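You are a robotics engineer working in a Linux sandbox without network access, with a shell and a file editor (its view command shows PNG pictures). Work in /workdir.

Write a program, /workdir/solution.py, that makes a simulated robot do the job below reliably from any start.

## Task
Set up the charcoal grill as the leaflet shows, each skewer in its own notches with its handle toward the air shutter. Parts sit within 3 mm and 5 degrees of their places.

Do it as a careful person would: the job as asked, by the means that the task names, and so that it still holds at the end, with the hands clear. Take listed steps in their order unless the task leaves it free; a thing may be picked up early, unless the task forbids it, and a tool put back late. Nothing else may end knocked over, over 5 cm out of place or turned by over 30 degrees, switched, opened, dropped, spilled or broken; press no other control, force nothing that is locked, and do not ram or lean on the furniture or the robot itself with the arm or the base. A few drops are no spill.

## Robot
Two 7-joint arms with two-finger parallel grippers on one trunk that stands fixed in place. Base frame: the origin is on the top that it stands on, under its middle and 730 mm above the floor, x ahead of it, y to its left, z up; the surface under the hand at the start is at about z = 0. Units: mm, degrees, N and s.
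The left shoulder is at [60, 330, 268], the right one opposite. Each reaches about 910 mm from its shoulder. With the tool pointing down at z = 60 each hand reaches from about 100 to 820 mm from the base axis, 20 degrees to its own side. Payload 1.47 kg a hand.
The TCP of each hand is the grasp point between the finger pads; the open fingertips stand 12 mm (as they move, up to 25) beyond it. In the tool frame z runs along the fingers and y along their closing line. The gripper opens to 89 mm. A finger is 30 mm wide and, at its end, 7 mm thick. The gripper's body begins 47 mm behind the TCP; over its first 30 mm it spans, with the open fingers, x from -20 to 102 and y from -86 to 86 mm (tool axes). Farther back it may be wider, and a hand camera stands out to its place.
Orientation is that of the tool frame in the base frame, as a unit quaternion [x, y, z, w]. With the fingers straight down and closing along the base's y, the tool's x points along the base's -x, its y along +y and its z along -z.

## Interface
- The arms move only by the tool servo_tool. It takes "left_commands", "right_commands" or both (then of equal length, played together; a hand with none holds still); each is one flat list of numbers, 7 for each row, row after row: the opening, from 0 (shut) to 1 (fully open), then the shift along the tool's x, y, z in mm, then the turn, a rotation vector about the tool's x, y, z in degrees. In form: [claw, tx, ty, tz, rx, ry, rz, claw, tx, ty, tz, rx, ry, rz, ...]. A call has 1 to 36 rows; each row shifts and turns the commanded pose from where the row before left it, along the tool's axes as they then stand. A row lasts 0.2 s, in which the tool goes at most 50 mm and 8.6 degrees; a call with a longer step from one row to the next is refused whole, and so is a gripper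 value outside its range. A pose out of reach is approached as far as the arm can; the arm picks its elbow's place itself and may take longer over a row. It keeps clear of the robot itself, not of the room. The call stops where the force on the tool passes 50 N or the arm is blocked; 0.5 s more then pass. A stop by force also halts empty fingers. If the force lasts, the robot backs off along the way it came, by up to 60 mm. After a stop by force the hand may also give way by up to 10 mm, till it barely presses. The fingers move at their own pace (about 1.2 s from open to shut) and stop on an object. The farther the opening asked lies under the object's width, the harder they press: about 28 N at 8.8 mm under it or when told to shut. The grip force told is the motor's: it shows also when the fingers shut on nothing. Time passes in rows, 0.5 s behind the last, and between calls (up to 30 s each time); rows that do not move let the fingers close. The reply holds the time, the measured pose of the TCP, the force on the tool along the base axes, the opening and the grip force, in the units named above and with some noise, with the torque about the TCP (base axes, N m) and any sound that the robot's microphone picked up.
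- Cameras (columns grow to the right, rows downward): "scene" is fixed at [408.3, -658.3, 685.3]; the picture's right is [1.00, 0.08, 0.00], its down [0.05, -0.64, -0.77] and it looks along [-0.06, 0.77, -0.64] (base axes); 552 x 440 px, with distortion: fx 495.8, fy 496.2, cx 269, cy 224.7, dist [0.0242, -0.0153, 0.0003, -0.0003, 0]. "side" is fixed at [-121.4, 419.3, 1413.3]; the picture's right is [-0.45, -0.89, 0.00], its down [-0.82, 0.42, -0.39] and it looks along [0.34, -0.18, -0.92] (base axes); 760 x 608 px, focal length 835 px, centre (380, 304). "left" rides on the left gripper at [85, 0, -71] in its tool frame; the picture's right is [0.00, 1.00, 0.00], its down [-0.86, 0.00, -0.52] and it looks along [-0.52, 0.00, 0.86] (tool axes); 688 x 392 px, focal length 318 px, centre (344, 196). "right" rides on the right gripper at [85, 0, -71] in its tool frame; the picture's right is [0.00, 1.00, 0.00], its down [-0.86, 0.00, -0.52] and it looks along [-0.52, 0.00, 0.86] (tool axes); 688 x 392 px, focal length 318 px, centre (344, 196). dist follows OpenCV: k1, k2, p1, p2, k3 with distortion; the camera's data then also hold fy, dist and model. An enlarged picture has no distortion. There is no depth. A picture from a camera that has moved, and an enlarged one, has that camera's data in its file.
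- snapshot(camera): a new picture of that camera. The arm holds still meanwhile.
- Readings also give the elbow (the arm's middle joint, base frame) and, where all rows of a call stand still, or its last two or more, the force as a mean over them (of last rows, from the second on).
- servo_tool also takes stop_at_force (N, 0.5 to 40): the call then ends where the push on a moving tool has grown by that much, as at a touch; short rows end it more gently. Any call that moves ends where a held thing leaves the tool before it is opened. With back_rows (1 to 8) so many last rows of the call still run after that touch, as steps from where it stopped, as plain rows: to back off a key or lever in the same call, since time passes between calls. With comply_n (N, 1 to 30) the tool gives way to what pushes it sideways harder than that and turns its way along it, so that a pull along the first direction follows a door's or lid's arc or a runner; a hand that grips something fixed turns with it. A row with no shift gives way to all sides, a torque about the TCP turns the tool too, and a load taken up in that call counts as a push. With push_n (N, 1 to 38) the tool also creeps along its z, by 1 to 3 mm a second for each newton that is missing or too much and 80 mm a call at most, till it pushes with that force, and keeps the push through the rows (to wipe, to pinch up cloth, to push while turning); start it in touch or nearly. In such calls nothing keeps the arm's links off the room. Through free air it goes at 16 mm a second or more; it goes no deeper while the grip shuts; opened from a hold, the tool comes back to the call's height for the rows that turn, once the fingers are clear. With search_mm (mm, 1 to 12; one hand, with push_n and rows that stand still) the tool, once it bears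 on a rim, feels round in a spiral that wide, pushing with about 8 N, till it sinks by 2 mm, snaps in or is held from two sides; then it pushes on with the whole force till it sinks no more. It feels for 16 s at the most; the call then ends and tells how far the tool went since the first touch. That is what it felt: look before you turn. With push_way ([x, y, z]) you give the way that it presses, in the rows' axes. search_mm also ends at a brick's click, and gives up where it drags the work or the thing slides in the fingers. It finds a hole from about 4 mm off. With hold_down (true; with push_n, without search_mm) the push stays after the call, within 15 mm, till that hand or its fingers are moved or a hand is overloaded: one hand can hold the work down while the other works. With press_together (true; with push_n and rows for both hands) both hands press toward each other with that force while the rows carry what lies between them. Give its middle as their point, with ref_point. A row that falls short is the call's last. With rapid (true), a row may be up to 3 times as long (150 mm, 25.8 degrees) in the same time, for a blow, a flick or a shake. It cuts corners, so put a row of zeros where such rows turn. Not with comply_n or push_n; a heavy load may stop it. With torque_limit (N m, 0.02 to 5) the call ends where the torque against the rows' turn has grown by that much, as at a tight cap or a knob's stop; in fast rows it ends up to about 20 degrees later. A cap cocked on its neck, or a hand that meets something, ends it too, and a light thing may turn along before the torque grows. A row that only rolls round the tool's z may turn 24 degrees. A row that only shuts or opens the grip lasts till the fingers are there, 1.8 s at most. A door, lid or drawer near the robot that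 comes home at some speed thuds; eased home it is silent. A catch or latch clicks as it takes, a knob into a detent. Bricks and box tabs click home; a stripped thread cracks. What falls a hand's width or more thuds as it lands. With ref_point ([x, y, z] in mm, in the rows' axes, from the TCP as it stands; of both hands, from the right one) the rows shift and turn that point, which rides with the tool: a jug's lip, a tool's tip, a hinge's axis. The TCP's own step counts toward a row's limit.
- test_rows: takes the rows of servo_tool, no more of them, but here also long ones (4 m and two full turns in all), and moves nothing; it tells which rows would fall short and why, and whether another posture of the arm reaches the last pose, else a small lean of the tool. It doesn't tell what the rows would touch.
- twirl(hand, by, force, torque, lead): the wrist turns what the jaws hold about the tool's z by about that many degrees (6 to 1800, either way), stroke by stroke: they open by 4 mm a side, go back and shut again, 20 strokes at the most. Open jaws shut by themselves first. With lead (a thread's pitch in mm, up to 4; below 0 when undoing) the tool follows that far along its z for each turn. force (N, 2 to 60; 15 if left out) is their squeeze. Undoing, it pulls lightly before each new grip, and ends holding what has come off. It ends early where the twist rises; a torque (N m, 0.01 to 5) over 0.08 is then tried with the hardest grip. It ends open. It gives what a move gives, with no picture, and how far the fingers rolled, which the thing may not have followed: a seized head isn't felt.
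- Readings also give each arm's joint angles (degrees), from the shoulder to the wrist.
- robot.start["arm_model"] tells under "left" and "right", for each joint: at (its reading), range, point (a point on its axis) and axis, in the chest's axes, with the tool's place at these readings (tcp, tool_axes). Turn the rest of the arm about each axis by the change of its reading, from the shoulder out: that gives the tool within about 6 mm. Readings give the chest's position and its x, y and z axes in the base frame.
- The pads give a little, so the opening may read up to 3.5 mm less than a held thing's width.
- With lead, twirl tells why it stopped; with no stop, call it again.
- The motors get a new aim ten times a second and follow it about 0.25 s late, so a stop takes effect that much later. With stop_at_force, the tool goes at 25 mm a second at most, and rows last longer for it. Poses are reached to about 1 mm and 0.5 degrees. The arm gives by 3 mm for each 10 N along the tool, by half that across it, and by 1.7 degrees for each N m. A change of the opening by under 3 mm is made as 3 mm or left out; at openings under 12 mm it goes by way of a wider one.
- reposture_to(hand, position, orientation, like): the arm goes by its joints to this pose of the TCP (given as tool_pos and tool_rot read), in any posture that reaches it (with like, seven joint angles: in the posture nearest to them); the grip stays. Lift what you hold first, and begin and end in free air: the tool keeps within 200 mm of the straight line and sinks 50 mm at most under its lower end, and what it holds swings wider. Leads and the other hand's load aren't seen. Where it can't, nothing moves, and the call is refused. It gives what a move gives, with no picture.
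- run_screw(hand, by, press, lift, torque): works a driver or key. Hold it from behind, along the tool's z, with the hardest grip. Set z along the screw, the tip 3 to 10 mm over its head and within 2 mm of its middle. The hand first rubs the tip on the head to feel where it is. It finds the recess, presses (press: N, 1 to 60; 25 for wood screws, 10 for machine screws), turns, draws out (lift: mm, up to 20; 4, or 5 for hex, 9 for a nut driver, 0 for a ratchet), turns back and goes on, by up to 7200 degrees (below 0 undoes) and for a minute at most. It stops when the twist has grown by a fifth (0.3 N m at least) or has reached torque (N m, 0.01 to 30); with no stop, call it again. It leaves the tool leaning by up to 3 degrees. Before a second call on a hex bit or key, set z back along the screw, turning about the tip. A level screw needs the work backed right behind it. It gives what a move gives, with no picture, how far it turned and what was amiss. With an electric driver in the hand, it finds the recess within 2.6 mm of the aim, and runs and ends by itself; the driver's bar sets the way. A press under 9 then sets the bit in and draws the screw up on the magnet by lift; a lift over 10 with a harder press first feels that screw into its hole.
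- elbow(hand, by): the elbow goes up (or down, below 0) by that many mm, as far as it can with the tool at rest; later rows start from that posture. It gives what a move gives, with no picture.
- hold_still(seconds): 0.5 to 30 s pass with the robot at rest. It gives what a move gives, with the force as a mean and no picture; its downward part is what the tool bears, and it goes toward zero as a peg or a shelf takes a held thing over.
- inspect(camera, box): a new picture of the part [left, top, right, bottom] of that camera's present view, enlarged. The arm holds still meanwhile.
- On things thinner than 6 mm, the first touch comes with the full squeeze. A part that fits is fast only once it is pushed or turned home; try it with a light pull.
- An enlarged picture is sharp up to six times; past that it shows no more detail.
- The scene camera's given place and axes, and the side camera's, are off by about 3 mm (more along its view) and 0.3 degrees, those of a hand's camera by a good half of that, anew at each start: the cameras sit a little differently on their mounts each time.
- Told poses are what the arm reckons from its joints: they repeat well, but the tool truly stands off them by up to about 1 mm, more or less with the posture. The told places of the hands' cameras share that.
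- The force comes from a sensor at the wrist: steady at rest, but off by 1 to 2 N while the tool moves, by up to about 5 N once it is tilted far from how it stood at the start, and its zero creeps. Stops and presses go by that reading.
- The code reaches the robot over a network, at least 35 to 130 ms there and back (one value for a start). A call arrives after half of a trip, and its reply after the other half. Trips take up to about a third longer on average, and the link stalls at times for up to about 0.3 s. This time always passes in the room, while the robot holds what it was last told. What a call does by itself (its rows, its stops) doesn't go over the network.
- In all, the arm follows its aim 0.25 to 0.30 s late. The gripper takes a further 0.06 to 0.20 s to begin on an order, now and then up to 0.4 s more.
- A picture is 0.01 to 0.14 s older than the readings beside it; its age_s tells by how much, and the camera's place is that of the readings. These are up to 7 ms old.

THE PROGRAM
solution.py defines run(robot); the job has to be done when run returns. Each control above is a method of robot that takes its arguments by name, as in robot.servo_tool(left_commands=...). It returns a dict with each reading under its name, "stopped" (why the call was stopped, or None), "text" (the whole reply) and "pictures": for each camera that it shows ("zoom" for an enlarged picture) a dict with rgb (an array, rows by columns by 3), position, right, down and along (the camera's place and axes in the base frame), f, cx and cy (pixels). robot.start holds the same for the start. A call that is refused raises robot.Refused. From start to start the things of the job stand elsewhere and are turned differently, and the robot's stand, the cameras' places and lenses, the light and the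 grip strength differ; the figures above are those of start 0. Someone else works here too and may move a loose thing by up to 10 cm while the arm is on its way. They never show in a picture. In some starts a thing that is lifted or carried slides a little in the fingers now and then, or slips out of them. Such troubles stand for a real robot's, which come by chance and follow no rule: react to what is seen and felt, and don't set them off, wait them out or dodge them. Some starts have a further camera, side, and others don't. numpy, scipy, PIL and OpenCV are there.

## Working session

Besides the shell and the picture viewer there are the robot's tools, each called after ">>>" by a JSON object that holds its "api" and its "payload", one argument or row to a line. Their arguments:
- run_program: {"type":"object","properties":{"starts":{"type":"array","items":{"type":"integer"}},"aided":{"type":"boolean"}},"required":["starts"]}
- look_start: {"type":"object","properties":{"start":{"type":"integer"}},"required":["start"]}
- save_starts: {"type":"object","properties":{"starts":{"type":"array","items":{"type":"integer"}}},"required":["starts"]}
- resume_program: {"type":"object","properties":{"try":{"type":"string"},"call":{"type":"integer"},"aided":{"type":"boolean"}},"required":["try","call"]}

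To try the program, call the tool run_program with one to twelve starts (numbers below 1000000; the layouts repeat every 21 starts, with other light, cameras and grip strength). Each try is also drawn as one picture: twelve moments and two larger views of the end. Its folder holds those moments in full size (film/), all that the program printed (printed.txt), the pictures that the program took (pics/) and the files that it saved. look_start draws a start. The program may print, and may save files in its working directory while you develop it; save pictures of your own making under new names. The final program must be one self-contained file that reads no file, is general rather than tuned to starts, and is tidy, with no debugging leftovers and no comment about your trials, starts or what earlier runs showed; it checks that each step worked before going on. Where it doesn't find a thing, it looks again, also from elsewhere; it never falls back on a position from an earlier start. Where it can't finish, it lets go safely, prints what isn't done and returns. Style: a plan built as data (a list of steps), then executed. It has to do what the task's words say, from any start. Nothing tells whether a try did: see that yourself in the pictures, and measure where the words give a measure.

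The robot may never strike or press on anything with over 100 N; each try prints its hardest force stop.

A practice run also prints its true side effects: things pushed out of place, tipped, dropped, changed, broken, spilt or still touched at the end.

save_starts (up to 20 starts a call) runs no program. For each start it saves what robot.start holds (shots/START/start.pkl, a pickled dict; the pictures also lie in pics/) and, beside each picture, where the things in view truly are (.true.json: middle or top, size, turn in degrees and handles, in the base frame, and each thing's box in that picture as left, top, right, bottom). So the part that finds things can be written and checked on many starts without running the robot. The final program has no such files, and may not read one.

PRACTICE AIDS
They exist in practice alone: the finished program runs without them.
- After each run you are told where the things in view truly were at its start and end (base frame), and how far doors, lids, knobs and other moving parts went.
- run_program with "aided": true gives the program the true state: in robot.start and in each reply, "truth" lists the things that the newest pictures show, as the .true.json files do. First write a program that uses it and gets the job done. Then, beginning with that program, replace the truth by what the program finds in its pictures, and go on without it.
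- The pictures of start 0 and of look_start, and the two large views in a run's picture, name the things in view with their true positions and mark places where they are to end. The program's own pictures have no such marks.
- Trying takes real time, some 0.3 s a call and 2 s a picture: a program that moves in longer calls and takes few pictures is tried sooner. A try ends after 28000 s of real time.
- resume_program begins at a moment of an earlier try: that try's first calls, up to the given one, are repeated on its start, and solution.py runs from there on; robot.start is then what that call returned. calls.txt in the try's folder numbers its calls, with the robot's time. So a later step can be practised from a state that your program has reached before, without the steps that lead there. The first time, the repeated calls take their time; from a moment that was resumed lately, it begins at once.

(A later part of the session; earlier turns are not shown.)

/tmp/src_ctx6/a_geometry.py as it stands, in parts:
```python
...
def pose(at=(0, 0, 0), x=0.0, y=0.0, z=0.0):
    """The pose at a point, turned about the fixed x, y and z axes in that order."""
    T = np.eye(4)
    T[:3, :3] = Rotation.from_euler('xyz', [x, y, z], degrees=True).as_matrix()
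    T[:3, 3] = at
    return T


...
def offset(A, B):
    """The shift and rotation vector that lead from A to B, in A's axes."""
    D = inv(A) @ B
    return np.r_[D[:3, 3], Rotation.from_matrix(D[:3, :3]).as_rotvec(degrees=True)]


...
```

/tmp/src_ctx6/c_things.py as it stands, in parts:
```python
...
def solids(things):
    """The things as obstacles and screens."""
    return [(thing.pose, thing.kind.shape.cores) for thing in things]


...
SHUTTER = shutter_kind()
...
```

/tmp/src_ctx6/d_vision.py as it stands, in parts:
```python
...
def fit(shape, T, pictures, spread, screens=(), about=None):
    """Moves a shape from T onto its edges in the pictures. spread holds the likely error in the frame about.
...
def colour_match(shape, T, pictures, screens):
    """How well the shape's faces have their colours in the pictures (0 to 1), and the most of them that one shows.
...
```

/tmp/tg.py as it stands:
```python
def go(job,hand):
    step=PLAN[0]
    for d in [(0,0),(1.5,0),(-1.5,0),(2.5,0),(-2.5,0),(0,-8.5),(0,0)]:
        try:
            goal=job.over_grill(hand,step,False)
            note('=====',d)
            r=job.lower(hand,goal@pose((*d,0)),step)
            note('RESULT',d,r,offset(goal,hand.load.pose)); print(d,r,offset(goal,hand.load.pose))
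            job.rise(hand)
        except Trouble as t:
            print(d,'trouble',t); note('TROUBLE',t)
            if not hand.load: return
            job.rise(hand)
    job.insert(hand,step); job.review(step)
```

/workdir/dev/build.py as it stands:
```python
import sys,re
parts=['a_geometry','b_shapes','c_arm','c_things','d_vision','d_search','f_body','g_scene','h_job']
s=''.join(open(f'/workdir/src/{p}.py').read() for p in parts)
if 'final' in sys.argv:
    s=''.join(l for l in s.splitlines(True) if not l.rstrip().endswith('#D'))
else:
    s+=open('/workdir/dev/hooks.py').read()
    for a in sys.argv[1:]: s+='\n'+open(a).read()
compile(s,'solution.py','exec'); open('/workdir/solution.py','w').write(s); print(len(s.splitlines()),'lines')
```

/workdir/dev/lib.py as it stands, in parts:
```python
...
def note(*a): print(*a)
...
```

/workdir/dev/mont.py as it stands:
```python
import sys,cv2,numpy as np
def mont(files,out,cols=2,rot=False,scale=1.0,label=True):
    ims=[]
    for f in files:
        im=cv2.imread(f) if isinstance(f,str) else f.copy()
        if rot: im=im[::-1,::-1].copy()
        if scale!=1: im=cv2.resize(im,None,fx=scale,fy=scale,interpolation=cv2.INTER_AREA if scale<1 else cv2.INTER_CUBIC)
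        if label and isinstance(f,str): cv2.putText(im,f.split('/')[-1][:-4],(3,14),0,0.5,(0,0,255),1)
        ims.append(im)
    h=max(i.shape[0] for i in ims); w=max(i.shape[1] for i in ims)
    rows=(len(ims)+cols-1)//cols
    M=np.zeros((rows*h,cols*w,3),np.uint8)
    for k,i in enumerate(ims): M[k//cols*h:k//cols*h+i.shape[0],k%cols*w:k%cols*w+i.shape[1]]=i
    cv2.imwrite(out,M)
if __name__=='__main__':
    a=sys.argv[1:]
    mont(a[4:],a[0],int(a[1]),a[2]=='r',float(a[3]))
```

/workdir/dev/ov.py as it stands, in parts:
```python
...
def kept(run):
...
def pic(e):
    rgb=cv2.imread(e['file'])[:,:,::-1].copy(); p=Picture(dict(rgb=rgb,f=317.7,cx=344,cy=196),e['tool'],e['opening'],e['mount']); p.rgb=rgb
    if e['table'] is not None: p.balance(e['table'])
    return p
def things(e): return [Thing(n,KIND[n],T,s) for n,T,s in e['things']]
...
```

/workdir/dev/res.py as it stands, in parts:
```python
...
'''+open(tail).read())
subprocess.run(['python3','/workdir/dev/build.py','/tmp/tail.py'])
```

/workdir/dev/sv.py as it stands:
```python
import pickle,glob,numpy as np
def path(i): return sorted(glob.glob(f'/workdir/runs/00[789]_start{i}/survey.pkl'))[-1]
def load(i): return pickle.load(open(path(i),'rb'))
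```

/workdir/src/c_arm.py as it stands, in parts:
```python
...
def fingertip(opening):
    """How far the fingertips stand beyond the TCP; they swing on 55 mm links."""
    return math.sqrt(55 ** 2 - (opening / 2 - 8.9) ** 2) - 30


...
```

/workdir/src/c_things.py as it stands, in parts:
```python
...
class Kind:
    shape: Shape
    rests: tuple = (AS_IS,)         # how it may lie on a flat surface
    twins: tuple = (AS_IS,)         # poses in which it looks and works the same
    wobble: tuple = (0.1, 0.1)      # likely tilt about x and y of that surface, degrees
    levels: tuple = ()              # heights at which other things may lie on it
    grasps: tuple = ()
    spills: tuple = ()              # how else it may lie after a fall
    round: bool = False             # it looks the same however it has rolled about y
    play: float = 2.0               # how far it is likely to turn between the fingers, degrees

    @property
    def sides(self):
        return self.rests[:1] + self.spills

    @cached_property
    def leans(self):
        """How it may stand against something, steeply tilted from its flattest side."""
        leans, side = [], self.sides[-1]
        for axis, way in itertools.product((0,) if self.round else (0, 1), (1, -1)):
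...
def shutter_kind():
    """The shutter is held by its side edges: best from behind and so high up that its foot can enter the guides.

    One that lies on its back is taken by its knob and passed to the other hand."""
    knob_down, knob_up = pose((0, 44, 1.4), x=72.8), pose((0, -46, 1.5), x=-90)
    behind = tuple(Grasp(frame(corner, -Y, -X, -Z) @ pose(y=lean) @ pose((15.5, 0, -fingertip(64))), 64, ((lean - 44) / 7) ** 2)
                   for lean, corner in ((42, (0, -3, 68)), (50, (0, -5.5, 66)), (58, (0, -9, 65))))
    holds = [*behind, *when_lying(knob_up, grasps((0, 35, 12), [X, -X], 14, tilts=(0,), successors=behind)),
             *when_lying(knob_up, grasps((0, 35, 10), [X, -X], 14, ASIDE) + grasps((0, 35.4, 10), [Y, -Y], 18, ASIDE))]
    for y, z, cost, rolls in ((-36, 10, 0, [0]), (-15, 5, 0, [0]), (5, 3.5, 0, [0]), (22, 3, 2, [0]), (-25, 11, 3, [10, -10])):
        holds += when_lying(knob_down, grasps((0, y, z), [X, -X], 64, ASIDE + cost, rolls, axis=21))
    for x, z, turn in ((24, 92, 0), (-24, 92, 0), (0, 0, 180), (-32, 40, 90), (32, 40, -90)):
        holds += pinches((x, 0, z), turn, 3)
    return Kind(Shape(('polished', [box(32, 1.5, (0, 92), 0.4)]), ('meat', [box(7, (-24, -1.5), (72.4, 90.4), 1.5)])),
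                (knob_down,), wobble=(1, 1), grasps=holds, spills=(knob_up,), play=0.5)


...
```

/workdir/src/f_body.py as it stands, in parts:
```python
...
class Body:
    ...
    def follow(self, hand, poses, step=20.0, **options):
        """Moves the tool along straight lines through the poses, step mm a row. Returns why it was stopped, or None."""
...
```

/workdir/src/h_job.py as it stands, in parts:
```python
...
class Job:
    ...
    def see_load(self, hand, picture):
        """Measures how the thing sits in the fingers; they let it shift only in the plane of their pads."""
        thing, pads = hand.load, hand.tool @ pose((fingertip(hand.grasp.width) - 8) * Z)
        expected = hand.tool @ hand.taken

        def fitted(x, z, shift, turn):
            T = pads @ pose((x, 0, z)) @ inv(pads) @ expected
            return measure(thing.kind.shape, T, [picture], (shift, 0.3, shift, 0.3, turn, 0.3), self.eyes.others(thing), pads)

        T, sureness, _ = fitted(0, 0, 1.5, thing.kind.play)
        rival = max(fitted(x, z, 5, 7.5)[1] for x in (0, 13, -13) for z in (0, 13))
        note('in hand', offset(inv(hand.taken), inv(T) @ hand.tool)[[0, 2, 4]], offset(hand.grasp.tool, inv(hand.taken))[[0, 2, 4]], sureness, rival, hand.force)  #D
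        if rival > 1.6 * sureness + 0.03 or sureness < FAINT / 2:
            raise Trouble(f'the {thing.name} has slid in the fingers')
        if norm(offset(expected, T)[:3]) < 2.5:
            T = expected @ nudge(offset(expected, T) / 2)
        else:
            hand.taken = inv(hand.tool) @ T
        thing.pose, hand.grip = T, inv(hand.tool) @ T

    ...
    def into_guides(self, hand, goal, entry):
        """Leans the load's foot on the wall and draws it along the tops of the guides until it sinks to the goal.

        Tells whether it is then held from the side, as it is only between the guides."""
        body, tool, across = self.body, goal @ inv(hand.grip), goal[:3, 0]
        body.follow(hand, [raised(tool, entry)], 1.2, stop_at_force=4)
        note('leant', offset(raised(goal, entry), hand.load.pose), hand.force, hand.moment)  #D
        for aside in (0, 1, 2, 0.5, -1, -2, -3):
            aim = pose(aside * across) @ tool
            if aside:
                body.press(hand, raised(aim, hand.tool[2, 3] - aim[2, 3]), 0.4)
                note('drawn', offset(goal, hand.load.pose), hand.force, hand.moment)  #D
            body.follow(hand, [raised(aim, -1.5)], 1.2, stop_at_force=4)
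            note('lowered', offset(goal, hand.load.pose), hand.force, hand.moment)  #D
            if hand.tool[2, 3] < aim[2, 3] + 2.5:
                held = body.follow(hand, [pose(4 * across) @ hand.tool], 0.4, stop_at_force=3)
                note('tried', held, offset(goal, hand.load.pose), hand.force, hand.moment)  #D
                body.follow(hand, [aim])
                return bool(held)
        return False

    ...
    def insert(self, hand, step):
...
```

View /workdir/v/a.png

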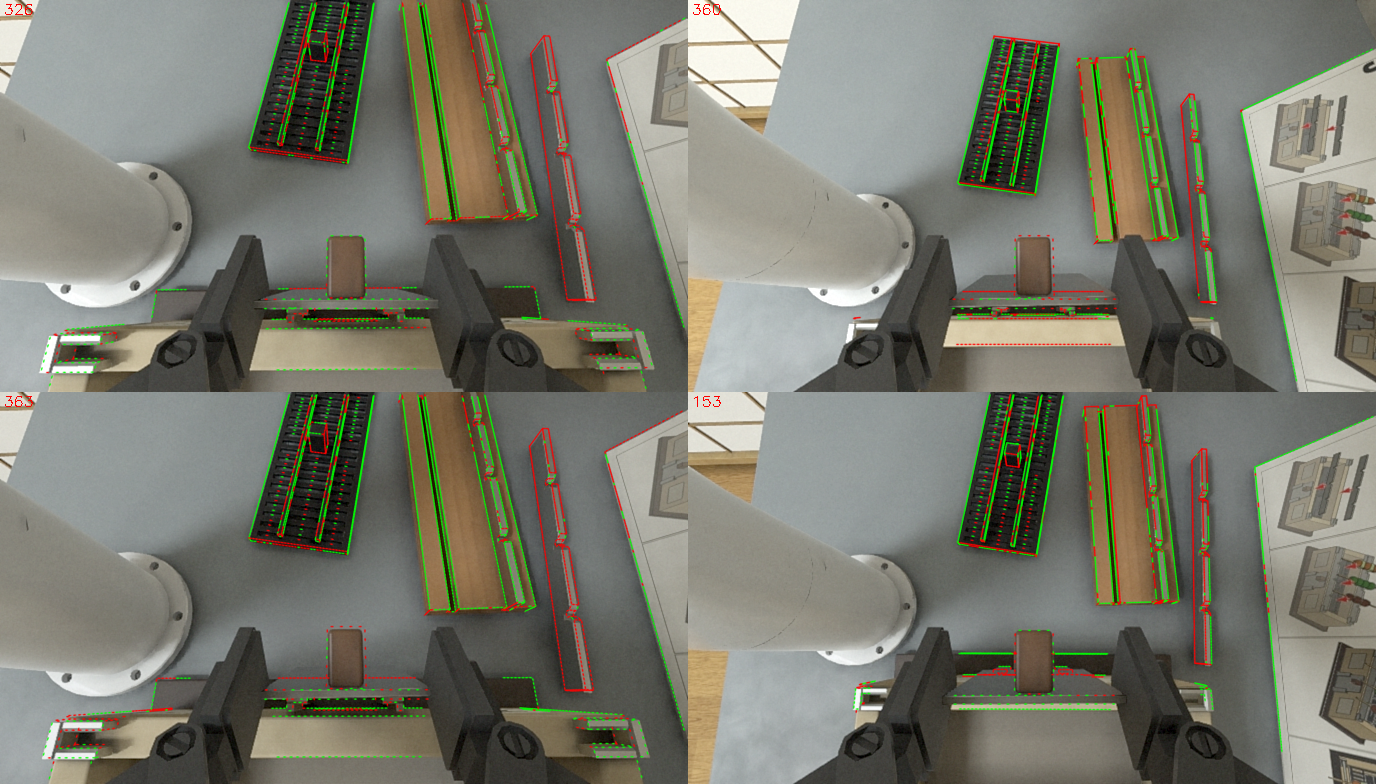

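```bash
cd /workdir; sed -n 140,298p src/d_search.py
```

```text
        for point, way, colour in marks:
            stack = self.stack(None if way is None else self.way(way + yaw), colour)
            levels = np.rint((planes @ [*point[:2], 1] + point[2]) / 6).astype(int)
            cells = np.add(self.cells, np.rint(turn @ point[:2]).astype(int)[:, None])
            found += stack.take(np.ravel_multi_index((levels, *cells), stack.shape, 'clip'))
        total[self.cells] = found / max(len(marks), 1)
        return total

    def settled(self, below):
        """The cells in which the thing lies on something, with its slopes and height there."""
        cells = np.nonzero((below.max(0) > 5) & (below.max(0) < 150))
        below = below[(slice(None), *cells)]
        slopes = np.array(list(itertools.product(*[np.arange(-int(reach / 15), int(reach / 15) + 1) * 8 / reach
                                                   for reach in np.abs(self.under[:, :2]).max(0)])))
        lifts = np.array([(below - (self.under @ [*slope, 1]).astype(np.int16)[:, None]).max(0) for slope in slopes])
        best = (lifts + 10 * norm(slopes, axis=1)[:, None]).argmin(0)
        return cells, np.c_[slopes[best], lifts[best, np.arange(len(best))]]

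    def propped(self, below):
        """Likewise for a thing that stands on its lowest edge, against something higher."""
        feet = below[self.under[:, 2] < self.under[:, 2].min() + 6].min(0)
        cells = np.nonzero((feet < 120) & (cv2.dilate(below.max(0), np.ones((5, 5))) > feet + 12))
        return cells, np.outer(feet[cells], Z)

    def scores(self, marks, yaw):
        rows, columns = self.grid.shape[:2]
        corners = np.rint(self.under[:, :2] @ pose(z=-yaw)[:2, :2] / self.CELL).astype(int) + self.margin
        below = np.array([self.heights[i:i + rows, j:j + columns] for i, j in corners])
        self.cells, planes = self.propped(below) if self.steep else self.settled(below)
        self.planes = np.zeros((rows, columns, 3))
        self.planes[self.cells] = planes
        return super().scores(marks, yaw)

    def ground(self, i, j, yaw):
        along, across, lift = self.planes[i, j]
        return pose(self.grid[i, j] + lift * Z, math.degrees(math.atan(across)), -math.degrees(math.atan(along)), yaw)

    def likeliest(self, rests):
        """The best few ways for the thing to lie as one of the rests, each as score, ground pose and rest."""
        options = []
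        for rest in rests:
            points = apply(rest, surface_points(self.kind.shape.cores, 3))
            points = points[np.argsort(points[:, 2])] - points[:, 2].min() * Z
            spacing = math.sqrt(np.ptp(points[:, :2], axis=0).prod() / 70)
            self.under = points[np.unique(points[:, :2] // spacing, axis=0, return_index=True)[1]]
            self.steep = self.kind.tilt(rest) > 30
            options += [(score, ground, rest) for score, ground in self.candidates(self.kind, rest)]
        return ranked(options)[:8]


def top_view(shape, T):
    """What to look for from above, as (point, heading, colour): the edges, the faces, and spots just beside the shape."""
    def some(rows, count):
        return np.random.default_rng(0).permutation(np.flatnonzero(rows))[:count]

    eye = apply(inv(T), T[:3, 3] + 2000 * Z)
    points, sides, shows = shape.outline(eye)
    points, sides, ways = apply(T, points), sides @ T[:3, :3].T, shape.edges[:, 3:6] @ T[:3, :3].T
    shows &= np.abs(ways[:, 2]) < 0.6
    beside = points + 7 * sides
    outside = shows & ~hidden_by(shape.boxes, apply(inv(T), beside - 300 * Z), eye, 3)
    colour = np.bincount(shape.face_colours).argmax()
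    return ([(points[i], heading(ways[i]), None) for i in some(shows, 50)],
            [(apply(T, shape.faces[i]), None, shape.face_colours[i]) for i in some(shape.facing(eye), 25)],
            [(beside[i], None, colour) for i in some(outside, 15)])


def has_room(kind, T, others, slack=4):
    """Whether a thing can lie like that: on something, not inside anything, and not in the place of one of its kind."""
    points = apply(T, kind.shape.faces)[None]
    bearers, alike = (solids(filter(test, others)) for test in (lambda o: o.kind is not LEAFLET, lambda o: o.kind is kind))
    return (clearance([TABLE], points)[0] > -4 and clearance(solids(others), points)[0] > -slack
            and clearance([TABLE, *bearers], points)[0] < 13
            and clearance(alike, points.mean(1, keepdims=True))[0] > 5 and clearance(alike, points)[0] > -2)


def measure(shape, T, pictures, spread, others, about=None):
    """Fits a thing's shape to the pictures. Returns its pose, how sure that is and how much of it shows (both 0 to 1)."""
    T, strength, count = fit(shape, T, pictures, spread, solids(others), about)
    tint, share = colour_match(shape, T, pictures, solids(others))
    if DEBUG: DEBUG.append((strength, count, tint, share, T))  #D
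    return T, strength * count / (count + 15) * math.sqrt(tint), share


def wobble(kind, rest, T, props):
    """How far a thing at T that lies about as rest may be tilted about x and y, degrees. It is more if one of the props is near."""
    propped = clearance(solids(props), apply(T, kind.shape.points)[None])[0] < 8
    loose = np.degrees(3 / np.abs(apply(rest, kind.shape.points)[:, 1::-1]).max(0))
    return np.where([propped, propped and not kind.round], np.maximum(loose, kind.wobble), kind.wobble)


def find(kind, pictures, low, high, others, supports=(), fallen=False):
    """The poses in a region in which a thing fits the pictures, each after its sureness; the best first.

    It lies on the table or on a support; if it has fallen, on any side and on anything, or it leans on something."""
    def possible(options):
        return [option for option in ranked(options) if has_room(kind, option[1] @ option[2], others, 8 if fallen else 4)]

    def measured(ground, rest):
        tilts = wobble(kind, rest, ground @ rest, others if fallen else ())
        spread = np.r_[2.5, 2.5, 2.5 if kind.grasps else 0.5, tilts, 1.5] * (1.4 if fallen else 1)
        T, sureness, share = measure(kind.shape, ground @ rest, pictures, spread, others, ground @ pose(apply(rest, kind.shape.middle) * Z))
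        return sureness * min(share / 0.6 if fallen else 1, 1), T @ inv(rest), rest

    def refined(options):
        found = [measured(ground, rest) for score, ground, rest in options if score > 0.55 * max(option[0] for option in options)]
        for _, ground, rest in possible(found)[:2 + fallen] + ranked(found)[:2 * fallen]:
            found.append(measured(slid(kind.shape, ground @ rest, pictures, solids(others), 35) @ inv(rest), rest))
        for _, ground, rest in possible(found)[:len(kind.twins) == 1]:
            found.append(measured(ground @ HALF_TURN, rest))
        return [(sureness, ground @ rest) for sureness, ground, rest in possible(found)]

    flat = []
    for level in {0}.union(*(thing.kind.levels for thing in supports)):
        under = [thing for thing in supports if level in thing.kind.levels]
        chart = Chart(pictures, low, high, [thing for thing in others if thing not in under])
        allowed = (chart.gaps(level + 3, solids(chart.known)) > 0) & (chart.gaps(level, solids(under) or [TABLE]) < 40)
        flat += [(score, raised(ground, level), rest) for rest in kind.rests + kind.spills * fallen if allowed.any()
                 for score, ground in chart.candidates(kind, raised(rest, level), allowed)]
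    if not fallen:
        return refined(possible(flat)[:8])
    heap = Heap(pictures, low, high, others, kind)
    found = refined(possible(flat)[:8] + heap.likeliest(kind.sides))
    return found if found and found[0][0] > 1.5 * SURE else ranked(found + refined(heap.likeliest(kind.leans)))


def table_colour(pictures):
    grid = np.stack(np.meshgrid(np.arange(100, 700, 10), np.arange(-400, 520, 10), [0]), -1).reshape(-1, 3)
    return np.median(np.vstack([sample(p.colour, p.pixels(grid[p.sees(grid)])[0][None])[0]
                                for p in pictures]), 0)


def table_ends(pictures):
    """The y of the table's right and left end; it is 1.3 m long."""
    chart = Chart(pictures, (150, -1000), (700, 1100))
    ys = chart.grid[0, :, 1]
    shown = sum(weight for _, weight in chart.weights(0)).sum(0)
    covered = np.cumsum(np.clip(chart.colour(0, 0).sum(0) - 0.2 * shown - 1, -10, 10))
    lengths = ys - ys[:, None]
    gains = np.where((lengths > 0) & (lengths < 1320), covered - covered[:, None], -np.inf)
    return ys[list(np.unravel_index(gains.argmax(), gains.shape))]


def table_back(pictures, y):
    """The x at which the table ends at the wall behind it, round about this y. None if that does not show."""
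    chart = Chart(pictures, (NEAREST_WALL - 30, y - 250), (900, y + 250))
    shown = sum(weight for _, weight in chart.weights(0))
    shares = chart.colour(0, 0) / (shown + 1e-3)
    drops = ((shares[:-6] - shares[6:]) * (np.minimum(shown[:-6], shown[6:]) > 0.5)).sum(1)
    near = drops > 0.8 * drops.max()
    return chart.grid[3 + near.argmax(), 0, 0] + 4 if drops.max() > 7 else None


def camera_mount(pictures):
    """Where a camera sits on its tool, from the open fingers in its pictures."""
    start, views = pose(-CAMERA[:3, 3]), [copy.copy(picture) for picture in pictures]
    for picture in views:
        picture.tool, picture.fingers = start, picture.fingers[:0]
    return inv(fit(finger_shape(), start, views, (1.3, 1.3, 1.3, 0.15, 0.15, 0.15), about=AS_IS)[0]) @ start @ CAMERA
```

```bash
cd /workdir; cat > dev/t_inh2.py <<'EOF'
from ov import *
import lib,glob
for run in sys.argv[1:]:
    K=kept(run)
    for e in K:
        if e['load']!=13 or abs(e['opening']-64)>3: continue
        p=pic(e); th=things(e); t=th[13]; pads=e['tool']@pose((fingertip(64)-8)*Z); oth=[o for o in th if o is not t]
        out=[]
        for x,z,shift,turn in [(0,0,1.5,.5)]+[(x,z,5,7.5) for x in (0,13,-13) for z in (0,13)]:
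            T,st,n=fit(t.kind.shape,pads@pose((x,0,z))@inv(pads)@t.pose,[p],(shift,.3,shift,.3,turn,.3),solids(oth),pads)
            tint,share=colour_match(t.kind.shape,T,[p],solids(oth))
            s=st*n/(n+15)*tint**.5
            o=offset(t.pose,T); out.append((round(s,2),round(st,2),n,round(tint,2),round(o[1]),round(o[2]),round(o[3])))
        print(run[9:],e['call'],*[' '.join(str(x) for x in o)+' |' for o in (out[0],max(out[1:]))],'ALARM' if max(out[1:])[0]>1.6*out[0][0]+.03 else '')
EOF
dev/py dev/t_inh2.py 052_start106 051_start117 051_start115 051_start116 050_start107 050_start133 | awk 'NR<4||NR>9' | cut -c1-150
```

```text
106 115 0.23 0.42 74 0.44 0 0 0 | 0.33 0.58 85 0.44 14 -7 8 | 
106 118 0.19 0.35 74 0.45 0 0 0 | 0.17 0.3 74 0.47 1 -9 0 | 
106 131 0.16 0.28 74 0.44 0 0 0 | 0.31 0.58 85 0.4 15 -6 9 | ALARM
117 91 0.28 0.39 115 0.67 0 0 0 | 0.28 0.38 115 0.67 0 0 0 | 
117 96 0.27 0.37 115 0.67 0 0 0 | 0.27 0.37 115 0.67 0 0 0 | 
117 147 0.15 0.28 74 0.42 0 0 0 | 0.11 0.2 89 0.42 -10 8 -6 | 
117 153 0.07 0.16 74 0.26 0 0 0 | 0.16 0.35 85 0.29 13 -7 8 | ALARM
117 158 0.06 0.15 74 0.2 0 0 0 | 0.11 0.29 85 0.21 13 -7 8 | 
117 201 0.09 0.15 124 0.49 1 -1 0 | 0.12 0.17 120 0.58 2 5 -2 | 
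117 206 0.12 0.17 124 0.56 0 0 0 | 0.13 0.16 126 0.85 5 -13 7 | 
117 255 0.18 0.35 60 0.39 0 0 0 | 0.22 0.41 85 0.4 -1 -1 -1 | 
117 317 0.26 0.42 60 0.57 0 0 0 | 0.3 0.46 81 0.61 2 -7 1 | 
117 323 0.2 0.41 60 0.39 0 0 0 | 0.24 0.44 81 0.41 2 -18 1 | 
117 326 0.22 0.42 60 0.43 0 0 0 | 0.25 0.44 81 0.43 2 -7 1 | 
117 360 0.16 0.31 60 0.44 -1 0 0 | 0.27 0.46 81 0.49 0 -18 0 | 
117 363 0.12 0.25 60 0.35 0 0 0 | 0.2 0.38 75 0.39 0 -18 0 | 
117 824 0.18 0.29 74 0.58 0 0 0 | 0.14 0.22 71 0.59 -2 -17 -2 | 
117 831 0.18 0.29 74 0.54 0 0 0 | 0.22 0.35 81 0.54 16 -16 8 | 
117 900 0.2 0.31 113 0.54 0 0 0 | 0.2 0.32 111 0.5 0 -1 0 | 
117 904 0.31 0.44 113 0.63 0 0 0 | 0.31 0.45 111 0.63 0 -1 0 | 
117 949 0.35 0.49 82 0.7 0 0 0 | 0.35 0.5 82 0.7 0 0 1 | 
117 953 0.32 0.47 82 0.68 0 0 0 | 0.33 0.48 82 0.68 1 0 1 | 
117 998 0.26 0.36 82 0.73 -2 1 0 | 0.37 0.51 82 0.73 -6 0 -3 | 
117 1002 0.28 0.39 82 0.69 -1 0 0 | 0.36 0.5 82 0.69 -3 -1 -3 | 
115 99 0.27 0.48 82 0.44 1 0 0 | 0.28 0.49 82 0.44 1 -1 0 | 
115 104 0.23 0.37 83 0.54 0 0 0 | 0.35 0.55 85 0.56 -15 -10 -8 | 
115 110 0.28 0.49 82 0.46 1 0 0 | 0.28 0.49 82 0.46 1 -1 0 | 
115 159 0.18 0.33 85 0.44 0 0 0 | 0.18 0.33 85 0.44 0 -1 0 | 
115 165 0.32 0.52 85 0.52 0 0 0 | 0.32 0.52 85 0.52 0 -1 0 | 
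115 171 0.22 0.41 85 0.41 0 0 0 | 0.23 0.42 85 0.41 0 -1 0 | 
115 221 0.13 0.27 73 0.34 0 0 0 | 0.16 0.34 85 0.32 13 2 8 | 
115 226 0.21 0.39 73 0.41 0 0 0 | 0.25 0.46 85 0.4 12 2 8 | 
115 229 0.22 0.38 73 0.47 0 0 0 | 0.2 0.34 75 0.5 0 -7 0 | 
116 94 0.15 0.26 75 0.46 0 0 0 | 0.16 0.28 85 0.46 17 -15 9 | 
116 99 0.24 0.38 75 0.57 0 0 0 | 0.24 0.38 75 0.57 0 0 0 | 
116 146 0.18 0.32 74 0.45 0 0 0 | 0.18 0.33 74 0.45 0 0 0 | 
116 151 0.12 0.27 74 0.29 -1 0 0 | 0.18 0.39 85 0.29 11 -6 7 | 
116 154 0.12 0.26 74 0.31 0 0 0 | 0.16 0.36 60 0.33 3 -17 1 | 
107 91 0.31 0.5 97 0.5 0 0 0 | 0.32 0.51 97 0.5 0 0 -1 | 
107 96 0.27 0.42 97 0.57 0 0 0 | 0.28 0.43 99 0.56 0 1 0 | 
107 137 0.17 0.34 74 0.36 0 0 0 | 0.17 0.27 74 0.58 13 -7 6 | 
107 142 0.21 0.4 74 0.4 0 0 0 | 0.27 0.51 85 0.39 11 9 8 | 
107 145 0.21 0.41 74 0.4 0 0 0 | 0.21 0.41 64 0.4 7 8 5 | 
133 102 0.14 0.29 74 0.34 0 0 0 | 0.14 0.29 85 0.34 14 -6 8 | 
133 108 0.24 0.43 74 0.47 0 0 0 | 0.33 0.57 85 0.46 12 2 8 | 
133 111 0.24 0.42 74 0.47 0 0 0 | 0.2 0.34 75 0.48 0 -9 -1 | 
```

```bash
cd /workdir; cat > /tmp/e.py <<'EOF'
import sys; sys.path.insert(0,'/workdir/dev'); from ed import *
sub('things',"    play: float = 2.0               # how far it is likely to turn between the fingers, degrees\n",
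"    play: float = 2.0               # how far it is likely to turn between the fingers, degrees\n    margin: float = 1.6             # how many times better it must fit elsewhere in them to count as having slid\n")
sub('things',"play=0.5)","play=0.5, margin=2.6)")
sub('job',"rival > 1.6 * sureness","rival > thing.kind.margin * sureness")
sub('job',"""                held = body.follow(hand, [pose(4 * across) @ hand.tool], 0.4, stop_at_force=3)
                note('tried', held, offset(goal, hand.load.pose), hand.force, hand.moment)  #D
                body.follow(hand, [aim])
                return bool(held)
""","""                held = body.follow(hand, [pose(4 * across) @ hand.tool], 0.4, stop_at_force=3)
                note('tried', bool(held), offset(goal, hand.load.pose), hand.force, hand.moment)  #D
                return bool(held)
""")
EOF
python3 /tmp/e.py; python3 dev/res.py 050_start106 111 /tmp/tg.py
```

```text
2156 lines
call 111
```

>>> {"api": "resume_program", "payload": {
  "try": "050_start106",
  "call": 111,
  "aided": true
}}

```text
start 106: the program ran to its end; ended at 258 s after 39 calls; force stops 0; side effects: grill shutter is still touched; picture: runs/053_start106/film.png
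truly, at the start (base frame, mm): clay table grill middle [324.0, 239.0, 62.0], turned -97.0 degrees; iron fire grate middle [82.0, 538.0, 16.0], turned 112.0 degrees; air shutter middle [544.0, 183.0, 4.0], turned 26.0 degrees; notched rail middle [342.0, 572.0, 20.0], turned -97.0 degrees; charcoal stick middle [349.0, -217.0, 13.0], turned -86.0 degrees; notched rail middle [390.0, 566.0, 20.0], turned -97.0 degrees; charcoal stick middle [442.0, -72.0, 13.0], turned 157.0 degrees; chicken skewer middle [191.0, -92.0, 21.0], turned -106.0 degrees; pepper skewer middle [187.0, -230.0, 17.0], turned 23.0 degrees; meatball skewer middle [205.0, 1.0, 21.0], turned -116.0 degrees; shutter stand middle [445.0, 15.0, 20.0], turned -90.0 degrees; leaflet middle [606.0, 492.0, 133.0], turned -88.0 degrees; skewer plate middle [204.0, -95.0, 5.0], turned -106.0 degrees; rail holder middle [366.0, 569.0, 9.0], turned -97.0 degrees
truly, at the end (base frame, mm): clay table grill middle [324.0, 239.0, 62.0], turned -97.0 degrees; iron fire grate middle [82.0, 538.0, 16.0], turned 112.0 degrees; air shutter middle [239.0, 248.0, 205.0], turned -96.0 degrees; notched rail middle [342.0, 572.0, 20.0], turned -97.0 degrees; charcoal stick middle [349.0, -217.0, 13.0], turned -86.0 degrees; notched rail middle [390.0, 566.0, 20.0], turned -97.0 degrees; charcoal stick middle [442.0, -72.0, 13.0], turned 157.0 degrees; chicken skewer middle [191.0, -92.0, 21.0], turned -106.0 degrees; pepper skewer middle [187.0, -230.0, 17.0], turned 23.0 degrees; meatball skewer middle [205.0, 1.0, 21.0], turned -116.0 degrees; shutter stand middle [445.0, 15.0, 20.0], turned -90.0 degrees; rail holder middle [366.0, 569.0, 9.0], turned -97.0 degrees; skewer plate middle [204.0, -95.0, 5.0],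 turned -106.0 degrees
(0, 0) True [-0.17  2.72 -1.65  1.62  0.46 -0.27]
(1.5, 0) trouble the air shutter has slid in the fingers
(-1.5, 0) trouble the air shutter has slid in the fingers
(2.5, 0) trouble the air shutter has slid in the fingers
(-2.5, 0) trouble the air shutter has slid in the fingers
(0, -8.5) trouble the air shutter has slid in the fingers
(0, 0) trouble the air shutter has slid in the fingers
in run
    try: _run(robot)
         ~~~~^^^^^^^
  File "solution.py", line 2142, in _run
    go(job,next(h for h in b.hands if h.name==E['hand']))
    ~~^^^^^^^^^^^^^^^^^^^^^^^^^^^^^^^^^^^^^^^^^^^^^^^^^^^
  File "solution.py", line 2156, in go
    job.insert(hand,step); job.review(step)
    ~~~~~~~~~~^^^^^^^^^^^
  File "solution.py", line 1949, in insert
    goal = self.over_grill(hand, step, wary=first)
  File "solution.py", line 1937, in over_grill
    self.see_load(hand, pictures[-1])
    ~~~~~~~~~~~~~^^^^^^^^^^^^^^^^^^^^
  File "solution.py", line 1835, in see_load
    raise Trouble(f'the {thing.name} has slid in the fingers')
<run_path>.Trouble: the air shutter has slid in the fingers
```

```bash
cd /workdir; cat runs/053_start106/log.txt | grep -v "grill \[" | cut -c1-170
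```

```text
[115 218s] in hand [ 0.  -0.3  0.2] [ 0.07 -0.53  0.08] 0.21 0.33 [ 1.3 -0.6 -1.7]
[118 224s] in hand [-0.05 -0.22 -0.05] [ 0.07 -0.53  0.08] 0.19 0.26 [ 0.9 -0.7 -1.7]
[118 224s] ===== (0, 0)
[119 225s] entry [ 0.09 -0.08 -0.01 -0.06 -0.06 -0.11] [ 1.  -0.5 -1.5] [ 0.03  0.15 -0.06]
[120 226s] leant [-0.77 -1.1   0.45 -0.18  0.28  0.28] [-0.3 -0.3 -1.4] [ 0.11  0.29 -0.13]
[121 230s] lowered [-0.07  0.67 -1.37  0.41  0.1  -0.26] [ 0.6  0.8 -1.1] [ 0.2   0.27 -0.11]
[122 232s] tried True [-0.17  0.69 -1.66  0.39  0.46 -0.28] [ 0.6 -0.4 -1.3] [ 0.13  0.19 -0.08]
[122 232s] RESULT (0, 0) True [-0.17  2.72 -1.65  1.62  0.46 -0.27]
[126 238s] in hand [ 0.31  0.26 -0.03] [ 0.07 -0.53  0.08] 0.1 0.28 [ 1.2 -0.8 -2. ]
[126 238s] TROUBLE the air shutter has slid in the fingers
[130 241s] in hand [ 0.31  0.25 -0.03] [ 0.07 -0.53  0.08] 0.1 0.29 [ 1.2 -0.7 -2. ]
[130 241s] TROUBLE the air shutter has slid in the fingers
[134 245s] in hand [ 0.31  0.26 -0.03] [ 0.07 -0.53  0.08] 0.1 0.28 [ 0.8 -0.7 -2. ]
[134 245s] TROUBLE the air shutter has slid in the fingers
[138 248s] in hand [ 0.31  0.26 -0.03] [ 0.07 -0.53  0.08] 0.1 0.28 [ 0.9 -0.7 -2.1]
[138 248s] TROUBLE the air shutter has slid in the fingers
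[142 251s] in hand [ 0.31  0.26 -0.03] [ 0.07 -0.53  0.08] 0.1 0.28 [ 0.8 -0.8 -2.1]
[142 251s] TROUBLE the air shutter has slid in the fingers
[146 255s] in hand [ 0.31  0.26 -0.03] [ 0.07 -0.53  0.08] 0.1 0.29 [ 0.9 -0.7 -2.1]
[146 255s] TROUBLE the air shutter has slid in the fingers
[150 258s] in hand [ 0.31  0.25 -0.03] [ 0.07 -0.53  0.08] 0.1 0.28 [ 0.9 -0.7 -2.1]
[150 258s] Traceback (most recent call last):
  File "solution.py", line 2122, in run
    try: _run(robot)
         ~~~~^^^^^^^
  File "solution.py", line 2142, in _run
    go(job,next(h for h in b.hands if h.name==E['hand']))
    ~~^^^^^^^^^^^^^^^^^^^^^^^^^^^^^^^^^^^^^^^^^^^^^^^^^^^
  File "solution.py", line 2156, in go
    job.insert(hand,step); job.review(step)
    ~~~~~~~~~~^^^^^^^^^^^
  File "solution.py", line 1949, in insert
    goal = self.over_grill(hand, step, wary=first)
  File "solution.py", line 1937, in over_grill
    self.see_load(hand, pictures[-1])
    ~~~~~~~~~~~~~^^^^^^^^^^^^^^^^^^^^
  File "solution.py", line 1835, in see_load
    raise Trouble(f'the {thing.name} has slid in the fingers')
<run_path>.Trouble: the air shutter has slid in the fingers

[150 258s] cpu 2.71
```

```bash
cd /workdir; cat > /tmp/e.py <<'EOF'
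import sys; sys.path.insert(0,'/workdir/dev'); from ed import *
sub('things',"    margin: float = 1.6             # how many times better it must fit elsewhere in them to count as having slid\n","")
sub('things',"play=0.5, margin=2.6)","play=0.5)")
sub('job',"rival > thing.kind.margin * sureness","rival > 1.6 * sureness")
sub('job',"        rival = max(fitted(x, z, 5, 7.5)[1] for x in (0, 13, -13) for z in (0, 13))\n","        rival = 0 if thing.kind is SHUTTER else max(fitted(x, z, 5, 7.5)[1] for x in (0, 13, -13) for z in (0, 13))\n")
sub('job','''they let it shift only in the plane of their pads."""''','''they let it shift only in the plane of their pads.

        It has slid if it fits much better elsewhere. The shutter is not judged so: seen edge-on, it fits in many poses."""''')
EOF
python3 /tmp/e.py; python3 dev/res.py 050_start106 111 /tmp/tg.py
```

```text
2157 lines
call 111
```

>>> {"api": "resume_program", "payload": {
  "try": "050_start106",
  "call": 111,
  "aided": true
}}

```text
start 106: the program ran to its end; ended at 455 s after 154 calls; force stops 0; side effects: none; picture: runs/054_start106/film.png
truly, at the start (base frame, mm): clay table grill middle [324.0, 239.0, 62.0], turned -97.0 degrees; iron fire grate middle [82.0, 538.0, 16.0], turned 112.0 degrees; air shutter middle [544.0, 183.0, 4.0], turned 26.0 degrees; notched rail middle [342.0, 572.0, 20.0], turned -97.0 degrees; charcoal stick middle [349.0, -217.0, 13.0], turned -86.0 degrees; notched rail middle [390.0, 566.0, 20.0], turned -97.0 degrees; charcoal stick middle [442.0, -72.0, 13.0], turned 157.0 degrees; chicken skewer middle [191.0, -92.0, 21.0], turned -106.0 degrees; pepper skewer middle [187.0, -230.0, 17.0], turned 23.0 degrees; meatball skewer middle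 [205.0, 1.0, 21.0], turned -116.0 degrees; shutter stand middle [445.0, 15.0, 20.0], turned -90.0 degrees; leaflet middle [606.0, 492.0, 133.0], turned -88.0 degrees; skewer plate middle [204.0, -95.0, 5.0], turned -106.0 degrees; rail holder middle [366.0, 569.0, 9.0], turned -97.0 degrees
truly, at the end (base frame, mm): clay table grill middle [324.0, 239.0, 62.0], turned -97.0 degrees; iron fire grate middle [82.0, 538.0, 16.0], turned 112.0 degrees; air shutter middle [246.0, 247.0, 60.0], turned -97.0 degrees; notched rail middle [342.0, 572.0, 20.0], turned -97.0 degrees; charcoal stick middle [349.0, -217.0, 13.0], turned -86.0 degrees; notched rail middle [390.0, 566.0, 20.0], turned -97.0 degrees; charcoal stick middle [442.0, -72.0, 13.0], turned 157.0 degrees; chicken skewer middle [191.0, -92.0, 21.0], turned -106.0 degrees; pepper skewer middle [187.0, -230.0, 17.0], turned 23.0 degrees; meatball skewer middle [205.0, 1.0, 21.0], turned -116.0 degrees; rail holder middle [366.0, 569.0, 9.0], turned -97.0 degrees; shutter stand middle [445.0, 15.0, 20.0], turned -90.0 degrees; leaflet middle [606.0, 492.0, 133.0], turned -88.0 degrees
(0, 0) True [ 0.06  2.5  -2.27  1.5   0.35 -0.21]
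(1.5, 0) True [ 0.1   2.26  0.72  1.38 -0.08 -0.  ]
(-1.5, 0) True [-0.3   2.31 -1.78  1.17  0.17  0.23]
(2.5, 0) True [-0.17  1.63 -1.2   1.06  0.23  0.09]
(-2.5, 0) True [ 0.19  2.2  -2.55  1.48  0.57  0.1 ]
(0, -8.5) False [ 4.03 -8.48 -1.58  1.24  0.04  0.07]
(0, 0) True [ 0.12  1.5   1.69  1.1   0.05 -0.19]
```

```bash
cd /workdir; cat runs/054_start106/log.txt | grep -v "grill \[" | cut -c1-170
```

```text
[115 218s] in hand [ 0.01 -0.3   0.2 ] [ 0.07 -0.53  0.08] 0.21 0 [ 1.2 -0.7 -1.6]
[118 223s] in hand [-0.05 -0.23 -0.03] [ 0.07 -0.53  0.08] 0.19 0 [ 1.2 -0.6 -1.9]
[118 223s] ===== (0, 0)
[119 225s] entry [ 0.14 -0.14 -0.13 -0.08 -0.06 -0.09] [ 1.  -0.5 -1.7] [ 0.06  0.15 -0.07]
[120 226s] leant [-0.62 -1.13  0.13 -0.23  0.15 -0.03] [-0.1 -0.4 -1.4] [ 0.12  0.27 -0.14]
[121 230s] lowered [ 0.07  0.32 -1.78  0.29 -0.07 -0.05] [-1.  -0.3 -0.9] [ 0.04  0.19 -0.13]
[122 232s] tried True [ 0.06  0.45 -2.28  0.27  0.35 -0.21] [ 0.1 -0.1 -0.8] [ 0.07  0.14 -0.1 ]
[122 232s] RESULT (0, 0) True [ 0.06  2.5  -2.27  1.5   0.35 -0.21]
[126 237s] in hand [ 0.29  0.22 -0.03] [ 0.07 -0.53  0.08] 0.1 0 [ 1.  -0.5 -2.2]
[129 243s] in hand [ 0.27  0.19 -0.05] [ 0.07 -0.53  0.08] 0.1 0 [ 1.5 -0.7 -1.7]
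[129 243s] ===== (1.5, 0)
[134 248s] entry [ 0.9  -0.25 -0.03  0.29 -0.08 -0.15] [ 1.  -0.6 -1.6] [ 0.06  0.15 -0.08]
[135 249s] leant [-0.14 -0.16  0.4  -0.32 -0.19 -0.21] [ 1.3 -0.9 -1.3] [ 0.1   0.15 -0.11]
[136 250s] lowered [-1.34  0.78 18.89 -0.08  0.18 -0.23] [ 1.3  0.5 -1.7] [ 0.19  0.13 -0.09]
[137 252s] drawn [-1.53 -0.16 15.42 -0.22  0.64  0.33] [ 1.6  4.  -0.5] [ 0.4   0.09 -0.04]
[138 254s] lowered [-1.56  0.04 13.13  0.09  0.98  0.19] [ 1.8  2.8 -3.2] [ 0.43  0.11 -0.07]
[139 256s] drawn [-1.4   0.01 11.92  0.01  0.51  0.26] [2.1 7.4 1.2] [ 0.74  0.08 -0.1 ]
[140 257s] lowered [-1.47 -0.34  9.83  0.    0.57  0.11] [ 1.5 -0.1 -2.3] [ 0.12  0.14 -0.11]
[141 258s] drawn [-1.49 -0.04  5.51 -0.09  0.35  0.2 ] [ 1.5  2.1 -0.5] [ 0.27  0.16 -0.09]
[142 260s] lowered [-1.49 -0.02  3.   -0.24  0.45  0.15] [ 1.2  2.5 -3.2] [ 0.44  0.14 -0.12]
[143 261s] drawn [-1.4   0.55  2.91  0.13  0.15 -0.34] [ 2.1  3.8 -2.5] [ 0.51  0.07 -0.08]
[144 262s] lowered [-1.19  0.27  1.11  0.02  0.27 -0.02] [ 1.3  1.7 -2.2] [ 0.24  0.19 -0.06]
[145 264s] tried True [-1.4   0.28  0.71  0.15 -0.08 -0.  ] [ 1.4  1.4 -1.7] [ 0.24  0.12 -0.07]
[145 264s] RESULT (1.5, 0) True [ 0.1   2.26  0.72  1.38 -0.08 -0.  ]
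[149 269s] in hand [ 0.27  0.25 -0.05] [ 0.07 -0.53  0.08] 0.1 0 [ 1.1 -0.5 -1.8]
[152 275s] in hand [ 0.24  0.18 -0.07] [ 0.07 -0.53  0.08] 0.11 0 [ 1.  -0.6 -1.5]
[152 275s] ===== (-1.5, 0)
[154 277s] entry [ 0.29  0.13 -0.02  0.06 -0.16 -0.16] [ 1.  -0.3 -1.5] [ 0.04  0.14 -0.06]
[155 278s] leant [-0.04  0.46  0.21 -0.05  0.01 -0.19] [ 0.9 -0.9 -1.9] [ 0.09  0.17 -0.1 ]
[156 279s] lowered [ 0.1   0.78 18.31 -0.05  0.01 -0.19] [ 1.2 -0.5 -1.6] [ 0.04  0.18 -0.07]
[157 280s] drawn [ 0.62  1.19 15.12  0.3   0.3   0.19] [ 0.4 -0.2 -1.7] [ 0.08  0.18 -0.1 ]
[158 284s] lowered [ 0.77  0.   -1.68 -0.04 -0.04  0.31] [ 1.1 -0.6 -1.8] [ 0.07  0.18 -0.08]
[159 286s] tried True [ 1.2   0.27 -1.78 -0.06  0.17  0.23] [ 0.8  0.9 -1.3] [ 0.15  0.12 -0.08]
[159 286s] RESULT (-1.5, 0) True [-0.3   2.31 -1.78  1.17  0.17  0.23]
[163 291s] in hand [ 0.32  0.28 -0.03] [ 0.07 -0.53  0.08] 0.09 0 [ 1.2 -0.6 -2.1]
[166 297s] in hand [ 0.29  0.2  -0.05] [ 0.07 -0.53  0.08] 0.1 0 [ 1.2 -0.3 -1.8]
[166 297s] ===== (2.5, 0)
[171 302s] entry [ 0.85  0.58  0.36  0.21 -0.09 -0.3 ] [ 1.3 -0.5 -2. ] [ 0.05  0.2  -0.06]
[172 303s] leant [-0.9   0.64  0.19  0.1   0.03  0.17] [ 0.7 -0.7 -1.7] [ 0.1   0.14 -0.1 ]
[173 304s] lowered [-0.98  0.98 20.69  0.11 -0.08  0.22] [ 1.1 -0.9  0.3] [ 0.03  0.17 -0.09]
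[174 306s] drawn [ 0.96  1.3  20.69  0.2   0.14  0.13] [1.2 1.2 2.2] [ 0.08  0.14 -0.04]
[175 307s] lowered [ 1.24  1.14 20.58  0.1   0.03  0.17] [0.8 0.3 0.7] [ 0.06  0.15 -0.07]
[176 309s] drawn [ 1.72  0.65 20.69 -0.02  0.32 -0.31] [2.3 0.4 2.9] [ 0.05  0.08 -0.04]
[177 310s] lowered [ 2.02  0.4  20.57 -0.41  0.04 -0.34] [ 1.3 -0.4  1.1] [ 0.03  0.16 -0.08]
[178 312s] drawn [ 1.48  0.21 20.61  0.22 -0.22  0.15] [ 1.1 -1.9  1.2] [-0.11  0.17 -0.08]
[179 313s] lowered [ 1.4   0.31 20.71  0.22 -0.18  0.26] [ 1.4 -1.3  0.8] [-0.04  0.2  -0.09]
[180 315s] drawn [-0.63  0.7  20.58 -0.15 -0.05 -0.29] [ 0.9 -1.3  0.6] [-0.12  0.2  -0.06]
[181 316s] lowered [-0.62  0.6  20.48 -0.15 -0.05 -0.29] [ 1.  -0.1  0.1] [ 0.03  0.18 -0.06]
[182 318s] drawn [-2.77  0.24 18.72  0.19  0.4   0.15] [ 1.1 -0.2 -1.7] [ 0.11  0.16 -0.08]
[183 322s] lowered [-2.68 -0.58 -1.1  -0.27  0.12  0.13] [ 1.3  0.1 -1.4] [ 0.12  0.17 -0.07]
[184 324s] tried True [-2.67 -0.39 -1.2  -0.17  0.23  0.09] [ 1.6  1.4 -1.8] [ 0.2   0.18 -0.07]
[184 324s] RESULT (2.5, 0) True [-0.17  1.63 -1.2   1.06  0.23  0.09]
[188 329s] in hand [ 0.15  0.01 -0.13] [ 0.07 -0.53  0.08] 0.12 0 [ 0.7 -1.  -2.2]
[191 335s] in hand [ 0.16  0.11 -0.19] [ 0.07 -0.53  0.08] 0.12 0 [ 1.1 -0.5 -2.1]
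[191 335s] ===== (-2.5, 0)
[196 339s] entry [ 0.36 -0.32  0.29 -0.18 -0.17  0.34] [ 1.  -0.4 -1.5] [ 0.04  0.12 -0.06]
[197 340s] leant [-0.74  0.34 -0.57  0.01  0.17 -0.25] [ 1.4 -0.3 -2.2] [ 0.04  0.22 -0.05]
[198 342s] lowered [-1.16 -0.03 20.44  0.01  0.32 -0.19] [ 1.  -0.9 -0.3] [ 0.1   0.15 -0.09]
[199 343s] drawn [ 2.44  1.   18.11 -0.06 -0.36 -0.04] [ 0.3 -0.4 -2.2] [ 0.04  0.27 -0.1 ]
[200 347s] lowered [ 1.57 -0.31  5.54  0.04 -0.31  0.06] [ 1.  -1.8 -2.4] [-0.02  0.24 -0.1 ]
[201 348s] drawn [1.69 0.45 2.33 0.13 0.05 0.04] [ 1.1 -2.3 -2.3] [-0.07  0.17 -0.08]
[202 349s] lowered [ 1.66  0.17 -1.77  0.12  0.2   0.11] [ 1.5 -1.2 -1.8] [ 0.02  0.21 -0.08]
[203 352s] tried True [ 2.69  0.15 -2.56  0.25  0.57  0.09] [ 1.5 -0.1 -1.4] [ 0.1   0.17 -0.07]
[203 352s] RESULT (-2.5, 0) True [ 0.19  2.2  -2.55  1.48  0.57  0.1 ]
[207 357s] in hand [ 0.26  0.23 -0.04] [ 0.07 -0.53  0.08] 0.1 0 [ 1.1 -0.7 -1.7]
[210 363s] in hand [ 0.24  0.16 -0.06] [ 0.07 -0.53  0.08] 0.1 0 [ 1.2 -0.9 -1.8]
[210 363s] ===== (0, -8.5)
[215 368s] entry [ 0.52  0.61 -0.41  0.27 -0.06 -0.03] [ 1.3 -0.6 -2. ] [ 0.06  0.22 -0.07]
[216 369s] leant [-0.35  0.31  0.62  0.12  0.04  0.07] [ 1.1 -0.3 -2. ] [ 0.02  0.19 -0.05]
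[217 374s] lowered [-0.55 -1.55 -1.44  0.01  0.04  0.07] [ 0.9 -0.7 -1.8] [ 0.07  0.14 -0.08]
[218 376s] tried False [ 4.03 -2.01 -1.54  0.01  0.04  0.07] [ 1.  -0.8 -1.8] [ 0.08  0.16 -0.08]
[218 376s] RESULT (0, -8.5) False [ 4.03 -8.48 -1.58  1.24  0.04  0.07]
[222 382s] in hand [ 0.16 -0.04 -0.08] [ 0.07 -0.53  0.08] 0.1 0 [ 1.  -0.5 -1.8]
[225 387s] in hand [ 0.24  0.15 -0.06] [ 0.07 -0.53  0.08] 0.1 0 [ 1.1 -0.8 -1.5]
[225 387s] ===== (0, 0)
[230 392s] entry [ 0.59  0.94 -0.05  0.13 -0.07 -0.05] [ 1.  -0.9 -1.9] [ 0.09  0.17 -0.1 ]
[231 393s] leant [-0.88 -0.98 -0.79 -0.26  0.42  0.15] [ 1.2 -0.7 -2. ] [ 0.06  0.19 -0.07]
[232 394s] lowered [-1.42 -0.01 18.99 -0.26  0.49 -0.  ] [ 1.6 -1.2 -0.4] [ 0.09  0.15 -0.09]
[233 396s] drawn [-0.06  0.2  13.93  0.57  0.47 -0.47] [ 1.7  2.2 -0.8] [ 0.37  0.09 -0.09]
[234 399s] lowered [ 0.31  0.05  4.49  0.03 -0.03  0.21] [ 1.7  2.8 -2.5] [ 0.36  0.14 -0.07]
[235 400s] drawn [0.02 0.16 2.01 0.22 0.41 0.04] [ 2.6  5.2 -0.1] [ 0.47  0.04 -0.05]
[236 402s] lowered [-0.15 -0.32  1.5  -0.01  0.52 -0.25] [ 2.4  3.6 -3.2] [ 0.42  0.06 -0.02]
[237 403s] tried True [ 0.12 -0.47  1.7  -0.13  0.05 -0.2 ] [ 1.8  1.4 -1.5] [ 0.25  0.07 -0.07]
[237 403s] RESULT (0, 0) True [ 0.12  1.5   1.69  1.1   0.05 -0.19]
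[241 408s] in hand [ 0.04 -0.07 -0.25] [ 0.07 -0.53  0.08] 0.17 0 [ 1.2 -0.8 -1.8]
[244 414s] in hand [ 0.02 -0.02 -0.36] [ 0.07 -0.53  0.08] 0.17 0 [ 0.9 -0.8 -1.3]
[245 416s] entry [ 0.06 -0.31 -0.27 -0.14  0.13 -0.17] [ 0.8 -0.8 -1.7] [ 0.07  0.12 -0.09]
[246 416s] leant [ 0.13  0.16  0.27 -0.   -0.31  0.39] [-0.2 -1.  -1.8] [ 0.09  0.21 -0.14]
[247 421s] lowered [-0.09  0.29 -1.83  0.09 -0.05 -0.2 ] [ 0.9 -0.4 -1.5] [ 0.03  0.12 -0.04]
[248 423s] tried True [ 0.28  0.27 -2.23  0.06  0.46 -0.16] [ 1.  -0.3 -1.5] [ 0.1   0.12 -0.06]
[265 454s] PLACED air shutter into its guides [ 0.5   0.23 -0.11  1.43  0.18 -0.14] 0.23 True
[265 454s] cpu 4.51
```

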